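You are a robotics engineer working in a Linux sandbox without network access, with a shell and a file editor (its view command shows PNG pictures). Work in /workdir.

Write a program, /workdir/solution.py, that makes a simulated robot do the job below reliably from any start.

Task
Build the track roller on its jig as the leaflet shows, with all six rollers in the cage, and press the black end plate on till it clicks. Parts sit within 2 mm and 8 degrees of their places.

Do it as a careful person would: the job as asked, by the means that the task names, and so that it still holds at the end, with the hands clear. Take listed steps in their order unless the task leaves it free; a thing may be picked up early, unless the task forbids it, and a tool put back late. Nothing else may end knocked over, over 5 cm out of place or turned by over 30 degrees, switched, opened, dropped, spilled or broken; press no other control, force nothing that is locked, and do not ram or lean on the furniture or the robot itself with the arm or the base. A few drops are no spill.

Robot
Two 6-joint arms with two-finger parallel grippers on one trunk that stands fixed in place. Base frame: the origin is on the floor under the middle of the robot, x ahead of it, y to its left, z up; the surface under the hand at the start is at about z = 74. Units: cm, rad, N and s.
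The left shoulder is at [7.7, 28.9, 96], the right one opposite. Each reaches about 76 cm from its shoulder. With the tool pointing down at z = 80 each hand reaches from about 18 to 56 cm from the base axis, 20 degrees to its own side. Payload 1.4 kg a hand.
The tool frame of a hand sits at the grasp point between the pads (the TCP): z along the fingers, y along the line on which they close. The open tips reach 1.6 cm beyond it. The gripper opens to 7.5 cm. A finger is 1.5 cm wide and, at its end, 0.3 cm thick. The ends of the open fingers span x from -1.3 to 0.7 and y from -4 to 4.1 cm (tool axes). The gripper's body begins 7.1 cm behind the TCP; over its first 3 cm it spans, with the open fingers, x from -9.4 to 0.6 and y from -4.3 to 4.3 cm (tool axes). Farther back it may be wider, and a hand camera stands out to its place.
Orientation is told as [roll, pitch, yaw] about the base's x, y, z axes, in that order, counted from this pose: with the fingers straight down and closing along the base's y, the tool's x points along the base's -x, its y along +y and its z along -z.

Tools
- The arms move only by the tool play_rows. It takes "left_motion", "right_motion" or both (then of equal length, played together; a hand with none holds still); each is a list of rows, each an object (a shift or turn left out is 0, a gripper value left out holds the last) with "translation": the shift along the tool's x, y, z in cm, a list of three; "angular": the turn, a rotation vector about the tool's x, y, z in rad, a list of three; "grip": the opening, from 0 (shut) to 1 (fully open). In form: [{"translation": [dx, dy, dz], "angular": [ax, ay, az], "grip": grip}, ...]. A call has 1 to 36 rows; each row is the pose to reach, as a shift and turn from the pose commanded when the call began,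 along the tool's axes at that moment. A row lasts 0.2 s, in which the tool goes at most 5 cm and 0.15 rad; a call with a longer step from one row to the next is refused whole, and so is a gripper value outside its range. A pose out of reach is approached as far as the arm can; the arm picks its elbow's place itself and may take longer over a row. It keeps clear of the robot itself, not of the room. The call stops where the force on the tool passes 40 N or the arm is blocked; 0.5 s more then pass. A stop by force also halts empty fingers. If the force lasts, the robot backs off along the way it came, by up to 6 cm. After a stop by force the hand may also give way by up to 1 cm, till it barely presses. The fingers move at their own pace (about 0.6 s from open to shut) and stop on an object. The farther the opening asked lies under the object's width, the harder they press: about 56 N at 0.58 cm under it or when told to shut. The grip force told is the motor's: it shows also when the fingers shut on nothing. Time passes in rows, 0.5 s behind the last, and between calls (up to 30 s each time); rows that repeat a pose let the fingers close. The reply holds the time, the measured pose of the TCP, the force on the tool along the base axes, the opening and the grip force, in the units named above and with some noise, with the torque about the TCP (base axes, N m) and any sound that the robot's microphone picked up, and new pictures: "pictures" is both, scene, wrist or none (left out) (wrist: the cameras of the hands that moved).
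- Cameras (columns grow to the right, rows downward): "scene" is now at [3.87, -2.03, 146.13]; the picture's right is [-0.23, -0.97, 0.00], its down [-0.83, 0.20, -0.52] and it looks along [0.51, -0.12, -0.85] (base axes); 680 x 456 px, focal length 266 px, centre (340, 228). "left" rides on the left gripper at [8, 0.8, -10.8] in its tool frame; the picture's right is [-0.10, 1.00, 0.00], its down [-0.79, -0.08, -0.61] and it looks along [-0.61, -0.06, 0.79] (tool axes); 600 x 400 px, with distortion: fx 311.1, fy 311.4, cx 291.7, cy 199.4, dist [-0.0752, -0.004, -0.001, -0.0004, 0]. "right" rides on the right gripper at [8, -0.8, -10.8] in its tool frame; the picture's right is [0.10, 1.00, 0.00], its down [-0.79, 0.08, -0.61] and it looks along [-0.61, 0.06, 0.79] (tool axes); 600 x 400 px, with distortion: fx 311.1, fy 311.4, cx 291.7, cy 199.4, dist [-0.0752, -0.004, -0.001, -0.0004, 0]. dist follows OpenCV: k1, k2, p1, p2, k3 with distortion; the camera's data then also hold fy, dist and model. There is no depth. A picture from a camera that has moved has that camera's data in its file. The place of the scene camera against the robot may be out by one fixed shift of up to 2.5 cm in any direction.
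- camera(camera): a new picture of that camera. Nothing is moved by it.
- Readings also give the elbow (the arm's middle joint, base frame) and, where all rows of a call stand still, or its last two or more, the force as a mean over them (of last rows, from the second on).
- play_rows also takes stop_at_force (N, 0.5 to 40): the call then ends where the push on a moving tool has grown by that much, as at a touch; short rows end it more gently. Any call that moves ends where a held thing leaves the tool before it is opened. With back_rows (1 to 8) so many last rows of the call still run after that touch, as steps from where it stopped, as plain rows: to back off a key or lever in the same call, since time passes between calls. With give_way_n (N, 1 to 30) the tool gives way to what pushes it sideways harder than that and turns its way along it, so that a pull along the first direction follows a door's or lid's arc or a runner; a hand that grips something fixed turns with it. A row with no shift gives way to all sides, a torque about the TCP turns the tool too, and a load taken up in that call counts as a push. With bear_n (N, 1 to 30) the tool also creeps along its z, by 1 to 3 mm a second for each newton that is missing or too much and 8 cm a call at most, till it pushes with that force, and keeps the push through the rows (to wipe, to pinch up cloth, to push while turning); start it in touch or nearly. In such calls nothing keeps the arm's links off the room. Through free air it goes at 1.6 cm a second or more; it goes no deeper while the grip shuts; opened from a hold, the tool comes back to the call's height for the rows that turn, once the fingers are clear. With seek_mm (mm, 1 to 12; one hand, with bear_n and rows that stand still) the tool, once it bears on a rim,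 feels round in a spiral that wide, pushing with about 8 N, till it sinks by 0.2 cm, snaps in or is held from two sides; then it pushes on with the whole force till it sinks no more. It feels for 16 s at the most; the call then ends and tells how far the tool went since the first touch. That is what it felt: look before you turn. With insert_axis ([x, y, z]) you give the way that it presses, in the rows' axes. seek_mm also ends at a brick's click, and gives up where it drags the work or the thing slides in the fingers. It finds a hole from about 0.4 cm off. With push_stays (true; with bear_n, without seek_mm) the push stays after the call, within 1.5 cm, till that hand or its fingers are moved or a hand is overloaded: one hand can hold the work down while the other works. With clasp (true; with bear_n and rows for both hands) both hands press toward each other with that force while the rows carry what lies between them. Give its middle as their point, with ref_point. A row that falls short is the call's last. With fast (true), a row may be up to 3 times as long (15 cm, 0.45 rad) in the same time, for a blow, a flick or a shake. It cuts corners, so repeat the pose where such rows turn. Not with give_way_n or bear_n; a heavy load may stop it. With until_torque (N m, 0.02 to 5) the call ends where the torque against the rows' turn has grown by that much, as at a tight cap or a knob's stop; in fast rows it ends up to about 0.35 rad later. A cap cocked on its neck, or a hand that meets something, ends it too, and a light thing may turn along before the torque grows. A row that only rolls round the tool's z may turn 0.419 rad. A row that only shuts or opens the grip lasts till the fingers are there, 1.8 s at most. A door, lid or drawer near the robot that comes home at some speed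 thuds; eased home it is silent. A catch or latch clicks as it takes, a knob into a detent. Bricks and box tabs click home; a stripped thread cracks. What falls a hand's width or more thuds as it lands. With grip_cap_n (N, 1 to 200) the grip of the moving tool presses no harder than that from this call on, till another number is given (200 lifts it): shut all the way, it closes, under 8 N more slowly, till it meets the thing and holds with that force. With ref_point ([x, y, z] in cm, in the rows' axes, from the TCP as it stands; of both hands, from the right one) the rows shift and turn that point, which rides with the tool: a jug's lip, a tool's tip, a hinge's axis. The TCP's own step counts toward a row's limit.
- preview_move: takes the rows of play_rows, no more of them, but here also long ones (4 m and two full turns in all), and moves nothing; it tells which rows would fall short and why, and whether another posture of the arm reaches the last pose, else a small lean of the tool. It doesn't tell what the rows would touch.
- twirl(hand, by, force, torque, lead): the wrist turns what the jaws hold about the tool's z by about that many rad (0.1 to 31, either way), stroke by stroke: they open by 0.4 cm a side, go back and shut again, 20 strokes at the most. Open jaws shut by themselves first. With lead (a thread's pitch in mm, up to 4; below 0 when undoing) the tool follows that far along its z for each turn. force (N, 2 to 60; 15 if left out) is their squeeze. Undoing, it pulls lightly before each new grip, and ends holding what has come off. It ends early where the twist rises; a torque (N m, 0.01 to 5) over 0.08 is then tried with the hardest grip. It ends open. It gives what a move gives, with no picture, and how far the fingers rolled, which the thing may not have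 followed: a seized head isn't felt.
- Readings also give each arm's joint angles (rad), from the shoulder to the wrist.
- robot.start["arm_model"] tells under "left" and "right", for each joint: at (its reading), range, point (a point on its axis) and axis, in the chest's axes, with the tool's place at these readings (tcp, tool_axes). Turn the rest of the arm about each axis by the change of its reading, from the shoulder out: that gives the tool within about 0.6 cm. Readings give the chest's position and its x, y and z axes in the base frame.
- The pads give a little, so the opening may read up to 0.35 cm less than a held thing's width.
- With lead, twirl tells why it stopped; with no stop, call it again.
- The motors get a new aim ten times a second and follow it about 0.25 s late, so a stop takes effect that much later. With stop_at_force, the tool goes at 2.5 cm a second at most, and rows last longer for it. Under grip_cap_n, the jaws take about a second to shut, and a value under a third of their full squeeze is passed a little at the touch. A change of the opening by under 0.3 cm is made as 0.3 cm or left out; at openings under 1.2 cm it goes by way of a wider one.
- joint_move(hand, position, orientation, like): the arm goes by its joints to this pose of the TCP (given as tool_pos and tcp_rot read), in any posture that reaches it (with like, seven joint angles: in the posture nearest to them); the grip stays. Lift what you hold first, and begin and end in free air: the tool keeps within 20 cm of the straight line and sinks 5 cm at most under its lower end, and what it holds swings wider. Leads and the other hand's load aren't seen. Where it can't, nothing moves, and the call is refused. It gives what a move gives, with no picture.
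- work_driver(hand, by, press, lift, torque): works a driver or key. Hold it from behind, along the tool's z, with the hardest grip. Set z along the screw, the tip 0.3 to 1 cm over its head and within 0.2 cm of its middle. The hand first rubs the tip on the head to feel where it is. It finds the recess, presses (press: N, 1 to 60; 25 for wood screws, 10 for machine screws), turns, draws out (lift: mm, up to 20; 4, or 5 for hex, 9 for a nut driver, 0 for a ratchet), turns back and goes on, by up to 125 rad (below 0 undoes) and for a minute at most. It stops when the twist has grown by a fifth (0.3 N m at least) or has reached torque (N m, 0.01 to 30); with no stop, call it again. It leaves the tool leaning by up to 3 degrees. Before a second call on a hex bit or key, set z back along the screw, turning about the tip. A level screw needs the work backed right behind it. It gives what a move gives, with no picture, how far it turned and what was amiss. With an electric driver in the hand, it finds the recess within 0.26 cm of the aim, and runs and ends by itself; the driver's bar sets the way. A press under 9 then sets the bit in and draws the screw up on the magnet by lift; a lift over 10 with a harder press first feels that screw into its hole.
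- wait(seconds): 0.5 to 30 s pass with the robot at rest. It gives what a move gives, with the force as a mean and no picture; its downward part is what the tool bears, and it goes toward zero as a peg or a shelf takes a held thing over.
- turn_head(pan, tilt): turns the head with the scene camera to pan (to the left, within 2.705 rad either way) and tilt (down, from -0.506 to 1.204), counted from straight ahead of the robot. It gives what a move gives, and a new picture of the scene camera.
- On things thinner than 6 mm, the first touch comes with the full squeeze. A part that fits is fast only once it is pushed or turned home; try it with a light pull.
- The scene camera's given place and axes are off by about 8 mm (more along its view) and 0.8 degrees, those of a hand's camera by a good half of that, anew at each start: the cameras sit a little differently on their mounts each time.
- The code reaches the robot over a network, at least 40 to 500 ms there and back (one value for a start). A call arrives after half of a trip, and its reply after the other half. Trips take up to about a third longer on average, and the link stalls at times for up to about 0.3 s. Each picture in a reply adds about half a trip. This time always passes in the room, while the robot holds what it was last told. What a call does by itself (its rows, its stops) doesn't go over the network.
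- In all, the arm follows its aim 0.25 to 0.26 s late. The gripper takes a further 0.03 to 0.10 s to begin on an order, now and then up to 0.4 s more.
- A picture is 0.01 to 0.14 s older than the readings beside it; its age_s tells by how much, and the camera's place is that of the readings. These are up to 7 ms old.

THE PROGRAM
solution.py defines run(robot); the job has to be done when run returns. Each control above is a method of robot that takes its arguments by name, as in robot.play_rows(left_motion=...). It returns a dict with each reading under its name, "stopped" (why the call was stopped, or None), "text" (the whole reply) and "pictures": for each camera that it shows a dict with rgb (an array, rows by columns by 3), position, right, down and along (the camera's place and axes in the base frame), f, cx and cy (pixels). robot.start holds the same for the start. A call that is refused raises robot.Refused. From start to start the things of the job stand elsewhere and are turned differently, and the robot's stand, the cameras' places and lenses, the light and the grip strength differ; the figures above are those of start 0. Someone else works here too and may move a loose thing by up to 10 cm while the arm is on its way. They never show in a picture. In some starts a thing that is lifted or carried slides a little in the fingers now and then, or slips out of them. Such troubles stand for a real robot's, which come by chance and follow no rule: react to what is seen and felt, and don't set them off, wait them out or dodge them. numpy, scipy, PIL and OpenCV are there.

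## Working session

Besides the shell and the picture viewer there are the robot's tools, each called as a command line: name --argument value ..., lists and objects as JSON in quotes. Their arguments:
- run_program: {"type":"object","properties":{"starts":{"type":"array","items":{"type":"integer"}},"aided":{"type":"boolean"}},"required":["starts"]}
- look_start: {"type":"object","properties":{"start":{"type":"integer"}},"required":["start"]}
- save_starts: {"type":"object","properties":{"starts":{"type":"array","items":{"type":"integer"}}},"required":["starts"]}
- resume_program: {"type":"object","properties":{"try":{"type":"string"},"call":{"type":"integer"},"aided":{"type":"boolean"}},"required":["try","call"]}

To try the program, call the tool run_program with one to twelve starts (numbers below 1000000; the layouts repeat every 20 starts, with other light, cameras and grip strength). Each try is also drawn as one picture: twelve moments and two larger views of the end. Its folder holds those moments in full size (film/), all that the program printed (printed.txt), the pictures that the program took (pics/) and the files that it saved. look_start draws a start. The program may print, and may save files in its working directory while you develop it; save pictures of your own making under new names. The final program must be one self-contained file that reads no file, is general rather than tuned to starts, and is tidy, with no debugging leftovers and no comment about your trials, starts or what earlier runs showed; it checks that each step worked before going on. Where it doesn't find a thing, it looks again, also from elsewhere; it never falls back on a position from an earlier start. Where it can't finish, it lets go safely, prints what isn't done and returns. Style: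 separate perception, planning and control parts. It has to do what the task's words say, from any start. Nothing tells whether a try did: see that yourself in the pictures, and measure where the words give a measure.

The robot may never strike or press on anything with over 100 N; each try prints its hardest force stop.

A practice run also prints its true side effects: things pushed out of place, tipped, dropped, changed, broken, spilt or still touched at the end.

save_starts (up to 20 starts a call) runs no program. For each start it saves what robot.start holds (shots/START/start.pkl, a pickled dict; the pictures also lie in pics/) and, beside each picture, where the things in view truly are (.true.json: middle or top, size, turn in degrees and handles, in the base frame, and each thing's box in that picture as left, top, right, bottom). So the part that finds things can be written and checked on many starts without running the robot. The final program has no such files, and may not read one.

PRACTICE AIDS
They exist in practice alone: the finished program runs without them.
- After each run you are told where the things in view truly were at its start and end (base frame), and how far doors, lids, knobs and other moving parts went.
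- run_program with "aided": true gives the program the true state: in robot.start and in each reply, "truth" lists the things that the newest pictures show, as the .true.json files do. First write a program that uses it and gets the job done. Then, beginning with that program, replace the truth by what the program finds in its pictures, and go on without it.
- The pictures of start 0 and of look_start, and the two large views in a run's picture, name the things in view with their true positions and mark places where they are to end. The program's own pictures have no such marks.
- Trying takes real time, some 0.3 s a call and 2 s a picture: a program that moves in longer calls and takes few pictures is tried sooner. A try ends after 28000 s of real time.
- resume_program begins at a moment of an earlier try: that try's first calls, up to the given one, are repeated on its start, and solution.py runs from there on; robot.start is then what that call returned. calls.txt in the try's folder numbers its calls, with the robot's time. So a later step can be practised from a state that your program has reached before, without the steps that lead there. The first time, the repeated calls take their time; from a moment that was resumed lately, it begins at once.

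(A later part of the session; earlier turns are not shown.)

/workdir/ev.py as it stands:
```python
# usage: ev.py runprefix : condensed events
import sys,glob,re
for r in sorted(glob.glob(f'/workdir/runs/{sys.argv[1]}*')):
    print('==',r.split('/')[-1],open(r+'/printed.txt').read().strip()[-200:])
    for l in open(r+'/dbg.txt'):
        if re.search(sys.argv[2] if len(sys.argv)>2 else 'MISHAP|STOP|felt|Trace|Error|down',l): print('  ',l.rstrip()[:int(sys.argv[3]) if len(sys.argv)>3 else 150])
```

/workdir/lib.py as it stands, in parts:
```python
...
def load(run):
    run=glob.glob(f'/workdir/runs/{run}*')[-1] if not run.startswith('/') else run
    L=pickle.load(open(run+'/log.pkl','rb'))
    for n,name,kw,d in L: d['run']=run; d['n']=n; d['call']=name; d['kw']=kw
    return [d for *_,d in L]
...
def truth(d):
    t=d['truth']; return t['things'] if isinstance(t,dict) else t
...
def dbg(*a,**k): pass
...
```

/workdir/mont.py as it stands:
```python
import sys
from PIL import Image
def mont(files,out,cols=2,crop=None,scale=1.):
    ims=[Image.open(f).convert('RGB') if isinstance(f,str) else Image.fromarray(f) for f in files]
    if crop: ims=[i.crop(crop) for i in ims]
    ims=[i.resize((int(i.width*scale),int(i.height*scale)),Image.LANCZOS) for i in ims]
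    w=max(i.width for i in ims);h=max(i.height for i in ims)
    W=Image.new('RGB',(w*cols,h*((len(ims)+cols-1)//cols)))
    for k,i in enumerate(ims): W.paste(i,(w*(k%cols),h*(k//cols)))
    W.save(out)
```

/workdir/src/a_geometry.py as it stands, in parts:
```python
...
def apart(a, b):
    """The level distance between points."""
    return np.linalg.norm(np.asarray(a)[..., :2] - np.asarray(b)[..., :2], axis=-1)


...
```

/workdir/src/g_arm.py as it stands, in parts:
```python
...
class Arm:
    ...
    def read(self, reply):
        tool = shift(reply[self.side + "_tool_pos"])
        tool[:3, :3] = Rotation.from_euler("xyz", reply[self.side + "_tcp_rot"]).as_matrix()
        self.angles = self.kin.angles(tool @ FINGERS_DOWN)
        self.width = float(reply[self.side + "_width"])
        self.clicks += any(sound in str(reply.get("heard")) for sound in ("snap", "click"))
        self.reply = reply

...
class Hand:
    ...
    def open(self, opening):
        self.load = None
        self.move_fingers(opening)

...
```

run_program --starts '[400,401,402,403,404,405,406,407,408,409,410,411]' --aided true

```text
start 400: the program ran to its end; ended at 1093 s after 441 calls; force stops 0; side effects: none; picture: runs/032_start400/film.png
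truly, at the start (base frame, cm): flanged inner race middle [52.4, 16.6, 75.8], turned -125.0 degrees; brass cage middle [50.9, -0.3, 74.9], turned -179.0 degrees; steel tyre middle [56.7, -10.3, 75.2], turned 2.0 degrees; bearing roller middle [33.3, -2.2, 75.0], turned -107.0 degrees; bearing roller middle [56.3, 5.4, 75.0], turned 36.0 degrees; bearing roller middle [41.4, 8.9, 75.0], turned -5.0 degrees; bearing roller middle [60.7, -29.3, 75.0], turned 150.0 degrees; bearing roller middle [26.9, -22.4, 75.0], turned -19.0 degrees; bearing roller middle [35.5, -10.6, 75.0], turned -127.0 degrees; black end plate middle [54.2, -20.5, 74.4], turned 48.0 degrees; green hose plug middle [33.9, 28.9, 74.7], turned -180.0 degrees; blue hose plug middle [42.9, 26.4, 74.7], turned -180.0 degrees; roller block middle [42.3, -20.0, 74.6], turned -90.0 degrees; green steel type middle [44.9, -35.3, 77.0], turned -90.0 degrees; purple steel type middle [49.7, -35.3, 77.0], turned -90.0 degrees; red steel type middle [44.9, -39.7, 77.0], turned 0.0 degrees
truly, at the end (base frame, cm): steel tyre middle [43.8, -6.4, 77.7], turned 21.0 degrees; black end plate middle [43.8, -6.5, 79.3], turned 78.0 degrees; red hose plug middle [38.4, 41.9, 74.7], turned -180.0 degrees; red steel type middle [44.9, -39.7, 77.0], turned 0.0 degrees; green hose plug middle [33.9, 28.9, 74.7], turned -180.0 degrees; green steel type middle [44.9, -35.3, 77.0], turned -90.0 degrees; type block middle [47.3, -37.5, 75.1], turned -90.0 degrees; white steel type middle [49.7, -39.7, 77.0], turned -180.0 degrees; blue steel type middle [44.9, -66.3, 77.0], turned 0.0 degrees; purple steel type middle [49.7, -35.3, 77.0], turned -90.0 degrees; yellow hose plug middle [47.4, 39.9, 74.7], turned -180.0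 degrees; orange steel type middle [44.9, -70.7, 77.0], turned -90.0 degrees; blue hose plug middle [42.9, 26.4, 74.7], turned -180.0 degrees; yellow steel type middle [49.7, -66.3, 77.0], turned -90.0 degrees; type block middle [47.3, -68.5, 75.1], turned -90.0 degrees
The track roller is built.

start 401: the program ran to its end; ended at 1308 s after 494 calls; force stops 0; side effects: none; picture: runs/032_start401/film.png
truly, at the start (base frame, cm): flanged inner race middle [32.2, 5.3, 75.8], turned -36.0 degrees; brass cage middle [52.5, -11.0, 74.9], turned 32.0 degrees; steel tyre middle [47.8, 15.3, 75.2], turned -150.0 degrees; bearing roller middle [51.0, -3.3, 75.0], turned 135.0 degrees; bearing roller middle [33.4, -10.2, 75.0], turned -81.0 degrees; bearing roller middle [41.2, 7.7, 75.0], turned -9.0 degrees; bearing roller middle [54.6, -2.2, 75.0], turned 38.0 degrees; bearing roller middle [28.4, 15.5, 75.0], turned -64.0 degrees; bearing roller middle [50.3, -22.9, 75.0], turned -50.0 degrees; black end plate middle [29.9, -19.7, 74.4], turned -41.0 degrees; roller block middle [42.3, -15.0, 74.6], turned -90.0 degrees; green hose plug middle [33.9, 33.9, 74.7], turned -180.0 degrees; blue hose plug middle [42.9, 31.4, 74.7], turned -180.0 degrees; green steel type middle [44.9, -30.3, 77.0], turned -90.0 degrees; red steel type middle [44.9, -34.7, 77.0], turned 0.0 degrees; purple steel type middle [49.7, -30.3, 77.0], turned -90.0 degrees
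truly, at the end (base frame, cm): flanged inner race middle [43.8, -1.5, 77.8], turned -136.0 degrees; brass cage middle [43.8, -1.6, 77.4], turned 31.0 degrees; steel tyre middle [43.8, -1.6, 77.7], turned -160.0 degrees; bearing roller middle [42.4, -2.4, 77.8], turned -4.0 degrees; bearing roller middle [45.2, -2.4, 77.8], turned 162.0 degrees; bearing roller middle [42.3, -0.8, 77.8], turned -84.0 degrees; black end plate middle [43.8, -1.5, 79.3], turned 0.0 degrees; red hose plug middle [38.4, 46.9, 74.7], turned -180.0 degrees; green hose plug middle [33.9, 33.9, 74.7], turned -180.0 degrees; red steel type middle [44.9, -34.7, 77.0], turned 0.0 degrees; blue steel type middle [44.9, -61.3, 77.0], turned 0.0 degrees; green steel type middle [44.9, -30.3, 77.0], turned -90.0 degrees; yellow hose plug middle [47.4, 44.9, 74.7], turned -180.0 degrees; blue hose plug middle [42.9, 31.4, 74.7], turned -180.0 degrees; orange steel type middle [44.9, -65.7, 77.0], turned -90.0 degrees; white steel type middle [49.7, -34.7, 77.0], turned -180.0 degrees
The track roller is built.

start 402: the program ran to its end; ended at 1275 s after 463 calls; force stops 0; side effects: none; picture: runs/032_start402/film.png
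truly, at the start (base frame, cm): flanged inner race middle [23.1, -4.2, 75.8], turned 9.0 degrees; brass cage middle [27.1, 9.2, 74.9], turned 0.0 degrees; steel tyre middle [43.6, 14.6, 75.2], turned -7.0 degrees; bearing roller middle [50.3, 5.2, 75.0], turned -9.0 degrees; bearing roller middle [46.6, -4.8, 75.0], turned 47.0 degrees; bearing roller middle [45.8, -12.5, 75.0], turned 32.0 degrees; bearing roller middle [38.8, 5.5, 74.6], turned -12.0 degrees; bearing roller middle [40.2, -20.5, 75.0], turned 65.0 degrees; bearing roller middle [44.1, -23.7, 75.0], turned 18.0 degrees; black end plate middle [44.7, 1.2, 74.4], turned -108.0 degrees; roller block middle [32.3, -15.0, 74.6], turned -90.0 degrees; green steel type middle [34.9, -30.3, 77.0], turned -90.0 degrees; purple steel type middle [39.7, -30.3, 77.0], turned -90.0 degrees; red steel type middle [34.9, -34.7, 77.0], turned 0.0 degrees; type block middle [37.3, -32.5, 75.1], turned -90.0 degrees; white steel type middle [39.7, -34.7, 77.0], turned -180.0 degrees
truly, at the end (base frame, cm): flanged inner race middle [33.8, -1.5, 77.8], turned 60.0 degrees; brass cage middle [33.8, -1.5, 77.4], turned 30.0 degrees; steel tyre middle [33.7, -1.5, 77.7], turned -37.0 degrees; bearing roller middle [32.3, -2.4, 77.8], turned -21.0 degrees; bearing roller middle [33.7, -3.2, 77.8], turned 49.0 degrees; bearing roller middle [35.2, -2.3, 77.8], turned -107.0 degrees; bearing roller middle [35.2, -0.6, 77.8], turned 21.0 degrees; bearing roller middle [33.8, 0.2, 77.8], turned -172.0 degrees; bearing roller middle [32.3, -0.7, 77.8], turned 77.0 degrees; black end plate middle [33.8, -1.5, 79.3], turned -98.0 degrees; red hose plug middle [28.4, 46.9, 74.7], turned -180.0 degrees; green hose plug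 middle [23.9, 33.9, 74.7], turned -180.0 degrees; red steel type middle [34.9, -34.7, 77.0], turned 0.0 degrees; blue steel type middle [34.9, -61.3, 77.0], turned 0.0 degrees; yellow hose plug middle [37.4, 44.9, 74.7], turned -180.0 degrees; green steel type middle [34.9, -30.3, 77.0], turned -90.0 degrees
The track roller is built.

start 403: the program ran to its end; ended at 1201 s after 473 calls; force stops 0; side effects: none; picture: runs/032_start403/film.png
truly, at the start (base frame, cm): flanged inner race middle [33.6, 6.6, 75.8], turned -96.0 degrees; brass cage middle [18.5, 1.7, 74.9], turned 23.0 degrees; steel tyre middle [38.4, 19.1, 75.2], turned 153.0 degrees; bearing roller middle [44.1, 11.5, 75.0], turned -61.0 degrees; bearing roller middle [28.4, -12.7, 74.6], turned 80.0 degrees; bearing roller middle [26.7, 1.7, 75.0], turned 40.0 degrees; bearing roller middle [29.2, 18.7, 75.0], turned -102.0 degrees; bearing roller middle [25.8, -16.9, 75.0], turned -141.0 degrees; bearing roller middle [37.5, 12.4, 75.0], turned -9.0 degrees; black end plate middle [23.1, 10.8, 74.4], turned 65.0 degrees; blue hose plug middle [32.9, 31.4, 74.7], turned -180.0 degrees; roller block middle [36.7, -12.9, 74.6], turned -79.0 degrees; green hose plug middle [23.9, 33.9, 74.7], turned -180.0 degrees; yellow hose plug middle [37.4, 44.9, 74.7], turned -180.0 degrees; red hose plug middle [28.4, 46.9, 74.7], turned -180.0 degrees; green steel type middle [34.9, -30.3, 77.0], turned -90.0 degrees
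truly, at the end (base frame, cm): flanged inner race middle [33.8, -1.5, 77.8], turned -68.0 degrees; steel tyre middle [33.8, -1.6, 77.7], turned 153.0 degrees; black end plate middle [33.8, -1.5, 79.3], turned 164.0 degrees; red hose plug middle [28.4, 46.9, 74.7], turned -180.0 degrees; green hose plug middle [23.9, 33.9, 74.7], turned -180.0 degrees; red steel type middle [34.9, -34.7, 77.0], turned 0.0 degrees; yellow hose plug middle [37.4, 44.9, 74.7], turned -180.0 degrees; blue steel type middle [34.9, -61.3, 77.0], turned 0.0 degrees; green steel type middle [34.9, -30.3, 77.0], turned -90.0 degrees; blue hose plug middle [32.9, 31.4, 74.7], turned -180.0 degrees; orange steel type middle [34.9, -65.7, 77.0], turned -90.0 degrees; white steel type middle [39.7, -34.7, 77.0], turned -180.0 degrees; yellow steel type middle [39.7, -61.3, 77.0], turned -90.0 degrees; type block middle [37.3, -32.5, 75.1], turned -90.0 degrees; type block middle [37.3, -63.5, 75.1], turned -90.0 degrees; purple steel type middle [39.7, -30.3, 77.0], turned -90.0 degrees
The track roller is built.

start 404: the program ran to its end; ended at 1697 s after 567 calls; force stops 0; side effects: none; picture: runs/032_start404/film.png
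truly, at the start (base frame, cm): flanged inner race middle [44.1, -28.2, 75.8], turned -156.0 degrees; brass cage middle [42.4, 4.7, 74.9], turned 153.0 degrees; steel tyre middle [33.3, 3.5, 75.2], turned 74.0 degrees; bearing roller middle [16.6, -13.6, 75.0], turned 175.0 degrees; bearing roller middle [51.2, -17.0, 75.0], turned 131.0 degrees; bearing roller middle [32.1, -27.2, 75.0], turned -135.0 degrees; bearing roller middle [50.4, -0.2, 75.0], turned 174.0 degrees; bearing roller middle [46.1, -20.5, 75.0], turned 173.0 degrees; bearing roller middle [24.6, 0.1, 75.0], turned -124.0 degrees; black end plate middle [45.3, -13.0, 74.4], turned -12.0 degrees; roller block middle [32.3, -20.0, 74.6], turned -90.0 degrees; blue hose plug middle [32.9, 26.4, 74.7], turned -180.0 degrees; green steel type middle [34.9, -35.3, 77.0], turned -90.0 degrees; green hose plug middle [23.9, 28.9, 74.7], turned -180.0 degrees; purple steel type middle [39.7, -35.3, 77.0], turned -90.0 degrees; red steel type middle [34.9, -39.7, 77.0], turned 0.0 degrees
truly, at the end (base frame, cm): flanged inner race middle [33.8, -6.5, 77.8], turned -117.0 degrees; brass cage middle [33.8, -6.5, 77.4], turned 150.0 degrees; steel tyre middle [33.8, -6.5, 77.7], turned 54.0 degrees; bearing roller middle [32.4, -7.3, 77.8], turned -75.0 degrees; bearing roller middle [32.3, -5.6, 77.8], turned -10.0 degrees; bearing roller middle [35.2, -7.4, 77.8], turned 104.0 degrees; bearing roller middle [33.7, -8.2, 77.8], turned 174.0 degrees; bearing roller middle [35.2, -5.7, 77.8], turned 104.0 degrees; bearing roller middle [33.7, -4.8, 77.8], turned -113.0 degrees; black end plate middle [33.8, -6.5, 79.3], turned 8.0 degrees; red hose plug middle [28.4, 41.9, 74.7], turned -180.0 degrees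; red steel type middle [34.9, -39.7, 77.0], turned 0.0 degrees; green steel type middle [34.9, -35.3, 77.0], turned -90.0 degrees; white steel type middle [39.7, -39.7, 77.0], turned -180.0 degrees; type block middle [37.3, -37.5, 75.1], turned -90.0 degrees; green hose plug middle [23.9, 28.9, 74.7], turned -180.0 degrees
The track roller is built.

start 405: the program ran to its end; ended at 1294 s after 471 calls; force stops 0; side effects: none; picture: runs/032_start405/film.png
truly, at the start (base frame, cm): flanged inner race middle [29.8, 15.5, 75.8], turned 60.0 degrees; brass cage middle [51.2, 12.9, 74.9], turned 57.0 degrees; steel tyre middle [39.9, 27.2, 75.2], turned -58.0 degrees; bearing roller middle [26.6, -2.7, 75.0], turned 120.0 degrees; bearing roller middle [26.1, 7.1, 75.0], turned -175.0 degrees; bearing roller middle [59.1, -4.8, 75.0], turned 134.0 degrees; bearing roller middle [57.8, -10.6, 75.0], turned -77.0 degrees; bearing roller middle [50.5, -4.7, 75.0], turned -139.0 degrees; bearing roller middle [41.1, 17.6, 75.0], turned 157.0 degrees; black end plate middle [51.0, 2.3, 74.4], turned 7.0 degrees; red steel type middle [44.9, -29.7, 77.0], turned 0.0 degrees; blue steel type middle [44.9, -56.3, 77.0], turned 0.0 degrees; green steel type middle [44.9, -25.3, 77.0], turned -90.0 degrees; white steel type middle [49.7, -29.7, 77.0], turned -180.0 degrees; green hose plug middle [33.9, 38.9, 74.7], turned -180.0 degrees; type block middle [47.3, -27.5, 75.1], turned -90.0 degrees
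truly, at the end (base frame, cm): flanged inner race middle [43.8, 3.5, 77.8], turned 117.0 degrees; steel tyre middle [43.8, 3.6, 77.7], turned -8.0 degrees; black end plate middle [43.8, 3.5, 79.3], turned -42.0 degrees; green hose plug middle [33.9, 38.9, 74.7], turned -180.0 degrees; red hose plug middle [38.4, 51.9, 74.7], turned -180.0 degrees; blue steel type middle [44.9, -56.3, 77.0], turned 0.0 degrees; orange steel type middle [44.9, -60.7, 77.0], turned -90.0 degrees; blue hose plug middle [42.9, 36.4, 74.7], turned -180.0 degrees; yellow hose plug middle [47.4, 49.9, 74.7], turned -180.0 degrees; red steel type middle [44.9, -29.7, 77.0], turned 0.0 degrees; type block middle [47.3, -58.5, 75.1], turned -90.0 degrees; yellow steel type middle [49.7, -56.3, 77.0], turned -90.0 degrees; green steel type middle [44.9, -25.3, 77.0], turned -90.0 degrees; white steel type middle [49.7, -29.7, 77.0], turned -180.0 degrees; type block middle [47.3, -27.5, 75.1], turned -90.0 degrees; brass wedge middle [55.8, -48.0, 77.2], turned -90.0 degrees
The track roller is built.

start 406: the program ran to its end; ended at 1126 s after 420 calls; force stops 0; side effects: none; picture: runs/032_start406/film.png
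truly, at the start (base frame, cm): flanged inner race middle [34.2, 4.6, 75.8], turned -137.0 degrees; brass cage middle [19.9, 2.6, 74.9], turned 46.0 degrees; steel tyre middle [41.7, -15.4, 75.2], turned -160.0 degrees; bearing roller middle [40.6, -25.0, 75.0], turned -15.0 degrees; bearing roller middle [23.6, -37.0, 75.0], turned -79.0 degrees; bearing roller middle [41.4, 2.9, 75.0], turned -12.0 degrees; bearing roller middle [48.6, 1.1, 75.0], turned -42.0 degrees; bearing roller middle [21.7, -21.5, 75.0], turned 40.0 degrees; bearing roller middle [41.5, -34.2, 75.0], turned -81.0 degrees; black end plate middle [47.3, -23.7, 74.4], turned 98.0 degrees; red hose plug middle [28.4, 36.9, 74.7], turned -180.0 degrees; roller block middle [32.3, -25.0, 74.6], turned -90.0 degrees; yellow hose plug middle [37.4, 34.9, 74.7], turned -180.0 degrees; green steel type middle [34.9, -40.3, 77.0], turned -90.0 degrees; purple steel type middle [39.7, -40.3, 77.0], turned -90.0 degrees; red steel type middle [34.9, -44.7, 77.0], turned 0.0 degrees
truly, at the end (base frame, cm): flanged inner race middle [33.8, -11.5, 77.8], turned -157.0 degrees; brass cage middle [33.8, -11.5, 77.4], turned 31.0 degrees; steel tyre middle [33.8, -11.5, 77.7], turned -98.0 degrees; bearing roller middle [33.9, -13.2, 77.8], turned -74.0 degrees; black end plate middle [33.8, -11.5, 79.3], turned 148.0 degrees; red steel type middle [34.9, -44.7, 77.0], turned 0.0 degrees; green steel type middle [34.9, -40.3, 77.0], turned -90.0 degrees; red hose plug middle [28.4, 36.9, 74.7], turned -180.0 degrees; white steel type middle [39.7, -44.7, 77.0], turned -180.0 degrees; type block middle [37.3, -42.5, 75.1], turned -90.0 degrees; purple steel type middle [39.7, -40.3, 77.0], turned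 -90.0 degrees; yellow hose plug middle [37.4, 34.9, 74.7], turned -180.0 degrees; green hose plug middle [23.9, 23.9, 74.7], turned -180.0 degrees; roller block middle [32.3, -25.0, 74.6], turned -90.0 degrees; blue steel type middle [34.9, -71.3, 77.0], turned 0.0 degrees; brass wedge middle [45.8, -63.0, 77.2], turned -90.0 degrees
The track roller is built.

start 407: the program ran to its end; ended at 1217 s after 494 calls; force stops 0; side effects: none; picture: runs/032_start407/film.png
truly, at the start (base frame, cm): flanged inner race middle [30.6, 2.8, 75.8], turned -67.0 degrees; brass cage middle [32.7, 14.1, 74.9], turned -91.0 degrees; steel tyre middle [44.4, 26.6, 75.2], turned -64.0 degrees; bearing roller middle [37.6, 6.3, 75.8], turned -151.0 degrees; bearing roller middle [42.0, 2.2, 75.8], turned -124.0 degrees; bearing roller middle [23.6, 12.9, 75.0], turned -15.0 degrees; bearing roller middle [48.9, -17.1, 75.0], turned 110.0 degrees; bearing roller middle [44.1, 8.3, 75.0], turned 52.0 degrees; bearing roller middle [52.5, -0.2, 75.0], turned 156.0 degrees; black end plate middle [50.1, -7.3, 74.4], turned -58.0 degrees; roller block middle [37.3, -10.0, 74.6], turned -90.0 degrees; green steel type middle [39.9, -25.3, 77.0], turned -90.0 degrees; purple steel type middle [44.7, -25.3, 77.0], turned -90.0 degrees; blue hose plug middle [37.9, 36.4, 74.7], turned -180.0 degrees; red steel type middle [39.9, -29.7, 77.0], turned 0.0 degrees; type block middle [42.3, -27.5, 75.1], turned -90.0 degrees
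truly, at the end (base frame, cm): flanged inner race middle [38.8, 3.5, 77.8], turned -96.0 degrees; brass cage middle [38.8, 3.5, 77.4], turned -90.0 degrees; steel tyre middle [38.7, 3.5, 77.7], turned -53.0 degrees; bearing roller middle [40.2, 4.4, 77.8], turned -135.0 degrees; bearing roller middle [38.8, 5.2, 77.8], turned 171.0 degrees; bearing roller middle [37.3, 4.3, 77.8], turned 156.0 degrees; black end plate middle [38.8, 3.5, 79.3], turned -38.0 degrees; green hose plug middle [28.9, 38.9, 74.7], turned -180.0 degrees; red hose plug middle [33.4, 51.9, 74.7], turned -180.0 degrees; blue steel type middle [39.9, -56.3, 77.0], turned 0.0 degrees; blue hose plug middle [37.9, 36.4, 74.7], turned -180.0 degrees; orange steel type middle [39.9, -60.7, 77.0], turned -90.0 degrees; yellow hose plug middle [42.4, 49.9, 74.7], turned -180.0 degrees; red steel type middle [39.9, -29.7, 77.0], turned 0.0 degrees; yellow steel type middle [44.7, -56.3, 77.0], turned -90.0 degrees; type block middle [42.3, -58.5, 75.1], turned -90.0 degrees
The track roller is built.

start 408: the program ran to its end; ended at 1138 s after 460 calls; force stops 0; side effects: none; picture: runs/032_start408/film.png
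truly, at the start (base frame, cm): flanged inner race middle [46.5, 6.4, 75.8], turned 95.0 degrees; brass cage middle [26.1, -10.4, 74.9], turned 97.0 degrees; steel tyre middle [39.4, 17.4, 75.2], turned 73.0 degrees; bearing roller middle [35.9, -13.4, 74.6], turned -180.0 degrees; bearing roller middle [21.6, -3.5, 75.0], turned 96.0 degrees; bearing roller middle [49.5, -7.6, 75.0], turned 97.0 degrees; bearing roller middle [25.8, -3.7, 75.0], turned -120.0 degrees; bearing roller middle [45.8, -23.9, 75.0], turned 104.0 degrees; bearing roller middle [56.2, -11.5, 75.0], turned -179.0 degrees; black end plate middle [25.1, -23.2, 74.4], turned -53.0 degrees; blue hose plug middle [37.9, 26.4, 74.7], turned -180.0 degrees; green hose plug middle [28.9, 28.9, 74.7], turned -180.0 degrees; roller block middle [37.3, -20.0, 74.6], turned -90.0 degrees; green steel type middle [39.9, -35.3, 77.0], turned -90.0 degrees; yellow hose plug middle [42.4, 39.9, 74.7], turned -180.0 degrees; red hose plug middle [33.4, 41.9, 74.7], turned -180.0 degrees
truly, at the end (base frame, cm): flanged inner race middle [38.8, -6.5, 77.8], turned 74.0 degrees; steel tyre middle [38.7, -6.5, 77.7], turned 44.0 degrees; bearing roller middle [38.9, -4.9, 77.8], turned -14.0 degrees; bearing roller middle [40.3, -5.8, 77.8], turned -154.0 degrees; bearing roller middle [40.2, -7.4, 77.8], turned 109.0 degrees; bearing roller middle [37.4, -5.6, 77.8], turned -106.0 degrees; bearing roller middle [38.7, -8.2, 77.8], turned -159.0 degrees; black end plate middle [38.8, -6.5, 79.3], turned -93.0 degrees; red hose plug middle [33.4, 41.9, 74.7], turned -180.0 degrees; red steel type middle [39.9, -39.7, 77.0], turned 0.0 degrees; green hose plug middle [28.9, 28.9, 74.7], turned -180.0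 degrees; green steel type middle [39.9, -35.3, 77.0], turned -90.0 degrees; yellow hose plug middle [42.4, 39.9, 74.7], turned -180.0 degrees; white steel type middle [44.7, -39.7, 77.0], turned -180.0 degrees; blue steel type middle [39.9, -66.3, 77.0], turned 0.0 degrees; type block middle [42.3, -37.5, 75.1], turned -90.0 degrees
The track roller is built.

start 409: the program ran to its end; ended at 1341 s after 467 calls; force stops 0; side effects: none; picture: runs/032_start409/film.png
truly, at the start (base frame, cm): flanged inner race middle [52.8, 0.4, 75.8], turned 129.0 degrees; brass cage middle [49.6, -15.6, 74.9], turned 103.0 degrees; steel tyre middle [38.5, 20.7, 75.2], turned -88.0 degrees; bearing roller middle [30.0, -3.4, 75.0], turned -131.0 degrees; bearing roller middle [29.8, -8.2, 75.0], turned 82.0 degrees; bearing roller middle [39.0, 11.6, 75.0], turned 146.0 degrees; bearing roller middle [42.9, 8.8, 75.0], turned 87.0 degrees; bearing roller middle [40.9, 5.1, 75.0], turned -150.0 degrees; bearing roller middle [24.2, -11.8, 75.0], turned -11.0 degrees; black end plate middle [24.1, -1.8, 74.4], turned -117.0 degrees; roller block middle [37.3, -15.0, 74.6], turned -90.0 degrees; blue hose plug middle [37.9, 31.4, 74.7], turned -180.0 degrees; green hose plug middle [28.9, 33.9, 74.7], turned -180.0 degrees; green steel type middle [39.9, -30.3, 77.0], turned -90.0 degrees; purple steel type middle [44.7, -30.3, 77.0], turned -90.0 degrees; red steel type middle [39.9, -34.7, 77.0], turned 0.0 degrees
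truly, at the end (base frame, cm): flanged inner race middle [38.8, -1.5, 77.8], turned 118.0 degrees; brass cage middle [38.8, -1.5, 77.4], turned 88.0 degrees; steel tyre middle [38.8, -1.5, 77.7], turned -68.0 degrees; bearing roller middle [37.4, -0.6, 77.8], turned 7.0 degrees; bearing roller middle [40.3, -2.4, 77.8], turned -39.0 degrees; bearing roller middle [38.9, 0.2, 77.8], turned -83.0 degrees; bearing roller middle [37.3, -2.2, 77.8], turned -142.0 degrees; bearing roller middle [38.8, -3.1, 77.8], turned -171.0 degrees; black end plate middle [38.8, -1.5, 79.3], turned 73.0 degrees; red hose plug middle [33.4, 46.9, 74.7], turned -180.0 degrees; green hose plug middle [28.9, 33.9, 74.7], turned -180.0 degrees; red steel type middle [39.9, -34.7, 77.0], turned 0.0 degrees; blue steel type middle [39.9, -61.3, 77.0], turned 0.0 degrees; green steel type middle [39.9, -30.3, 77.0], turned -90.0 degrees; yellow hose plug middle [42.4, 44.9, 74.7], turned -180.0 degrees; orange steel type middle [39.9, -65.7, 77.0], turned -90.0 degrees
The track roller is built.

start 410: the program ran to its end; ended at 1465 s after 550 calls; force stops 0; side effects: none; picture: runs/032_start410/film.png
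truly, at the start (base frame, cm): flanged inner race middle [56.7, 12.2, 75.8], turned 175.0 degrees; brass cage middle [30.5, 23.9, 74.9], turned -51.0 degrees; steel tyre middle [49.8, 21.0, 75.2], turned -103.0 degrees; bearing roller middle [26.3, 10.5, 75.0], turned -31.0 degrees; bearing roller middle [41.9, 27.3, 75.0], turned 70.0 degrees; bearing roller middle [46.5, 9.8, 75.8], turned 39.0 degrees; bearing roller middle [39.3, 5.2, 75.8], turned 36.0 degrees; bearing roller middle [35.1, 5.7, 75.0], turned 13.0 degrees; bearing roller middle [37.2, -18.0, 75.0], turned 86.0 degrees; black end plate middle [31.1, -2.8, 74.4], turned -139.0 degrees; roller block middle [42.3, -5.0, 74.6], turned -90.0 degrees; green hose plug middle [33.9, 43.9, 74.7], turned -180.0 degrees; blue hose plug middle [42.9, 41.4, 74.7], turned -180.0 degrees; green steel type middle [44.9, -20.3, 77.0], turned -90.0 degrees; red steel type middle [44.9, -24.7, 77.0], turned 0.0 degrees; purple steel type middle [49.7, -20.3, 77.0], turned -90.0 degrees
truly, at the end (base frame, cm): flanged inner race middle [43.8, 8.5, 77.8], turned 165.0 degrees; steel tyre middle [43.7, 8.6, 77.7], turned -73.0 degrees; black end plate middle [43.8, 8.5, 79.3], turned -169.0 degrees; green hose plug middle [33.9, 43.9, 74.7], turned -180.0 degrees; red hose plug middle [38.4, 56.9, 74.7], turned -180.0 degrees; blue steel type middle [44.9, -51.3, 77.0], turned 0.0 degrees; blue hose plug middle [42.9, 41.4, 74.7], turned -180.0 degrees; orange steel type middle [44.9, -55.7, 77.0], turned -90.0 degrees; type block middle [47.3, -53.5, 75.1], turned -90.0 degrees; yellow hose plug middle [47.4, 54.9, 74.7], turned -180.0 degrees; yellow steel type middle [49.7, -51.3, 77.0], turned -90.0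 degrees; red steel type middle [44.9, -24.7, 77.0], turned 0.0 degrees; brass wedge middle [55.8, -43.0, 77.2], turned -90.0 degrees; green steel type middle [44.9, -20.3, 77.0], turned -90.0 degrees
The track roller is built.

start 411: the program ran to its end; ended at 1096 s after 434 calls; force stops 0; side effects: none; picture: runs/032_start411/film.png
truly, at the start (base frame, cm): flanged inner race middle [39.7, 21.0, 75.8], turned -175.0 degrees; brass cage middle [57.7, 30.2, 74.9], turned 154.0 degrees; steel tyre middle [48.7, 26.1, 75.2], turned 170.0 degrees; bearing roller middle [35.6, 6.7, 75.0], turned 14.0 degrees; bearing roller middle [44.2, 5.4, 75.8], turned -28.0 degrees; bearing roller middle [58.5, 18.0, 75.0], turned -153.0 degrees; bearing roller middle [34.1, 10.2, 75.0], turned -95.0 degrees; bearing roller middle [51.2, 15.7, 75.0], turned 144.0 degrees; bearing roller middle [52.9, 8.7, 75.0], turned -52.0 degrees; black end plate middle [53.6, 1.9, 74.4], turned 160.0 degrees; roller block middle [42.3, -5.0, 74.6], turned -90.0 degrees; green hose plug middle [33.9, 43.9, 74.7], turned -180.0 degrees; blue hose plug middle [42.9, 41.4, 74.7], turned -180.0 degrees; green steel type middle [44.9, -20.3, 77.0], turned -90.0 degrees; red steel type middle [44.9, -24.7, 77.0], turned 0.0 degrees; purple steel type middle [49.7, -20.3, 77.0], turned -90.0 degrees
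truly, at the end (base frame, cm): flanged inner race middle [43.8, 8.5, 77.8], turned 168.0 degrees; steel tyre middle [43.8, 8.6, 77.7], turned 142.0 degrees; black end plate middle [43.8, 8.5, 79.3], turned 149.0 degrees; green hose plug middle [33.9, 43.9, 74.7], turned -180.0 degrees; red hose plug middle [38.4, 56.9, 74.7], turned -180.0 degrees; blue steel type middle [44.9, -51.3, 77.0], turned 0.0 degrees; blue hose plug middle [42.9, 41.4, 74.7], turned -180.0 degrees; orange steel type middle [44.9, -55.7, 77.0], turned -90.0 degrees; type block middle [47.3, -53.5, 75.1], turned -90.0 degrees; yellow steel type middle [49.7, -51.3, 77.0], turned -90.0 degrees; yellow hose plug middle [47.4, 54.9, 74.7], turned -180.0 degrees; red steel type middle [44.9, -24.7, 77.0], turned 0.0 degrees; brass wedge middle [55.8, -43.0, 77.2], turned -90.0 degrees
The track roller is built.
```

```bash
cd /workdir; cat > chk.py <<'E'
from lib import *
import glob,os
for run in sorted(glob.glob('runs/%s*'%sys.argv[1])):
    name=os.path.basename(run); L=load(name); lines=open(run+'/dbg.txt').read().split('\n')
    takes=[int(l.split()[0]) for l in lines if 'TAKE end plate' in l]
    P=[d for d in L if d['pictures'] and d.get('truth')]
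    best=0; rad=[]
    for d in P:
        if takes and d['n']<takes[0]-25: continue
        T=truth(d); r=[t for t in T if t['name']=='flanged inner race']
        if not r: continue
        c=np.array(r[0]['centre']); R=[t for t in T if t['name']=='bearing roller' and apart(t['centre'],c)<2.0 and abs(t['centre'][2]-77.8)<0.12 and min(t['tilt'],180-t['tilt'])<6]
        if len(R)>=best: best=len(R); rad=[round(float(apart(t['centre'],c)),2) for t in R]
    last={}
    for d in P:
        for t in truth(d):
            if t['name'] in('flanged inner race','brass cage','steel tyre','black end plate'): last[t['name'][-4:]]=(round(t['centre'][2],2),t['tilt'])
    print(name,'rollers',best,min(rad,default=0),max(rad,default=0),last,'mishaps',sum('MISHAP' in l for l in lines))
E
python chk.py 032; python ev.py 032 'MISHAP|RESCUE|SHOVE|Trace|Error|STOPPED' 150
```

```text
032_start400 rollers 6 1.6 1.8 {'race': (77.8, 0), 'cage': (77.4, 0), 'tyre': (77.7, 0), 'late': (79.3, 0)} mishaps 0
032_start401 rollers 6 1.6 1.8 {'race': (77.8, 0), 'cage': (77.4, 0), 'tyre': (77.7, 0), 'late': (79.3, 0)} mishaps 0
032_start402 rollers 6 1.61 1.75 {'race': (77.8, 0), 'cage': (77.4, 0), 'tyre': (77.7, 0), 'late': (79.3, 0)} mishaps 0
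032_start403 rollers 6 1.6 1.8 {'race': (77.8, 0), 'cage': (77.4, 0), 'tyre': (77.7, 0), 'late': (79.3, 0)} mishaps 0
032_start404 rollers 6 1.61 1.75 {'race': (77.8, 0), 'cage': (77.4, 0), 'tyre': (77.7, 0), 'late': (79.3, 0)} mishaps 3
032_start405 rollers 6 1.61 1.81 {'race': (77.8, 0), 'cage': (77.4, 0), 'tyre': (77.7, 0), 'late': (79.3, 0)} mishaps 0
032_start406 rollers 6 1.61 1.8 {'race': (77.8, 0), 'cage': (77.4, 0), 'tyre': (77.7, 0), 'late': (79.3, 0)} mishaps 0
032_start407 rollers 6 1.6 1.75 {'race': (77.8, 0), 'cage': (77.4, 0), 'tyre': (77.7, 0), 'late': (79.3, 0)} mishaps 0
032_start408 rollers 6 1.6 1.75 {'race': (77.8, 0), 'cage': (77.4, 0), 'tyre': (77.7, 0), 'late': (79.3, 0)} mishaps 0
032_start409 rollers 6 1.6 1.75 {'race': (77.8, 0), 'cage': (77.4, 0), 'tyre': (77.7, 0), 'late': (79.3, 0)} mishaps 0
032_start410 rollers 6 1.6 1.89 {'race': (77.8, 0), 'cage': (77.4, 0), 'tyre': (77.7, 0), 'late': (79.3, 0)} mishaps 0
032_start411 rollers 6 1.58 1.75 {'race': (77.8, 0), 'cage': (77.4, 0), 'tyre': (77.7, 0), 'late': (79.3, 0)} mishaps 0
== 032_start400 The track roller is built.
== 032_start401 The track roller is built.
== 032_start402 The track roller is built.
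== 032_start403 The track roller is built.
== 032_start404 The track roller is built.
   382 MISHAP the left arm was stopped: out of reach
   417 MISHAP the left arm was stopped: out of reach
   437 MISHAP the left arm was stopped: out of reach
== 032_start405 The track roller is built.
== 032_start406 The track roller is built.
== 032_start407 The track roller is built.
== 032_start408 The track roller is built.
== 032_start409 The track roller is built.
== 032_start410 The track roller is built.
== 032_start411 The track roller is built.
```

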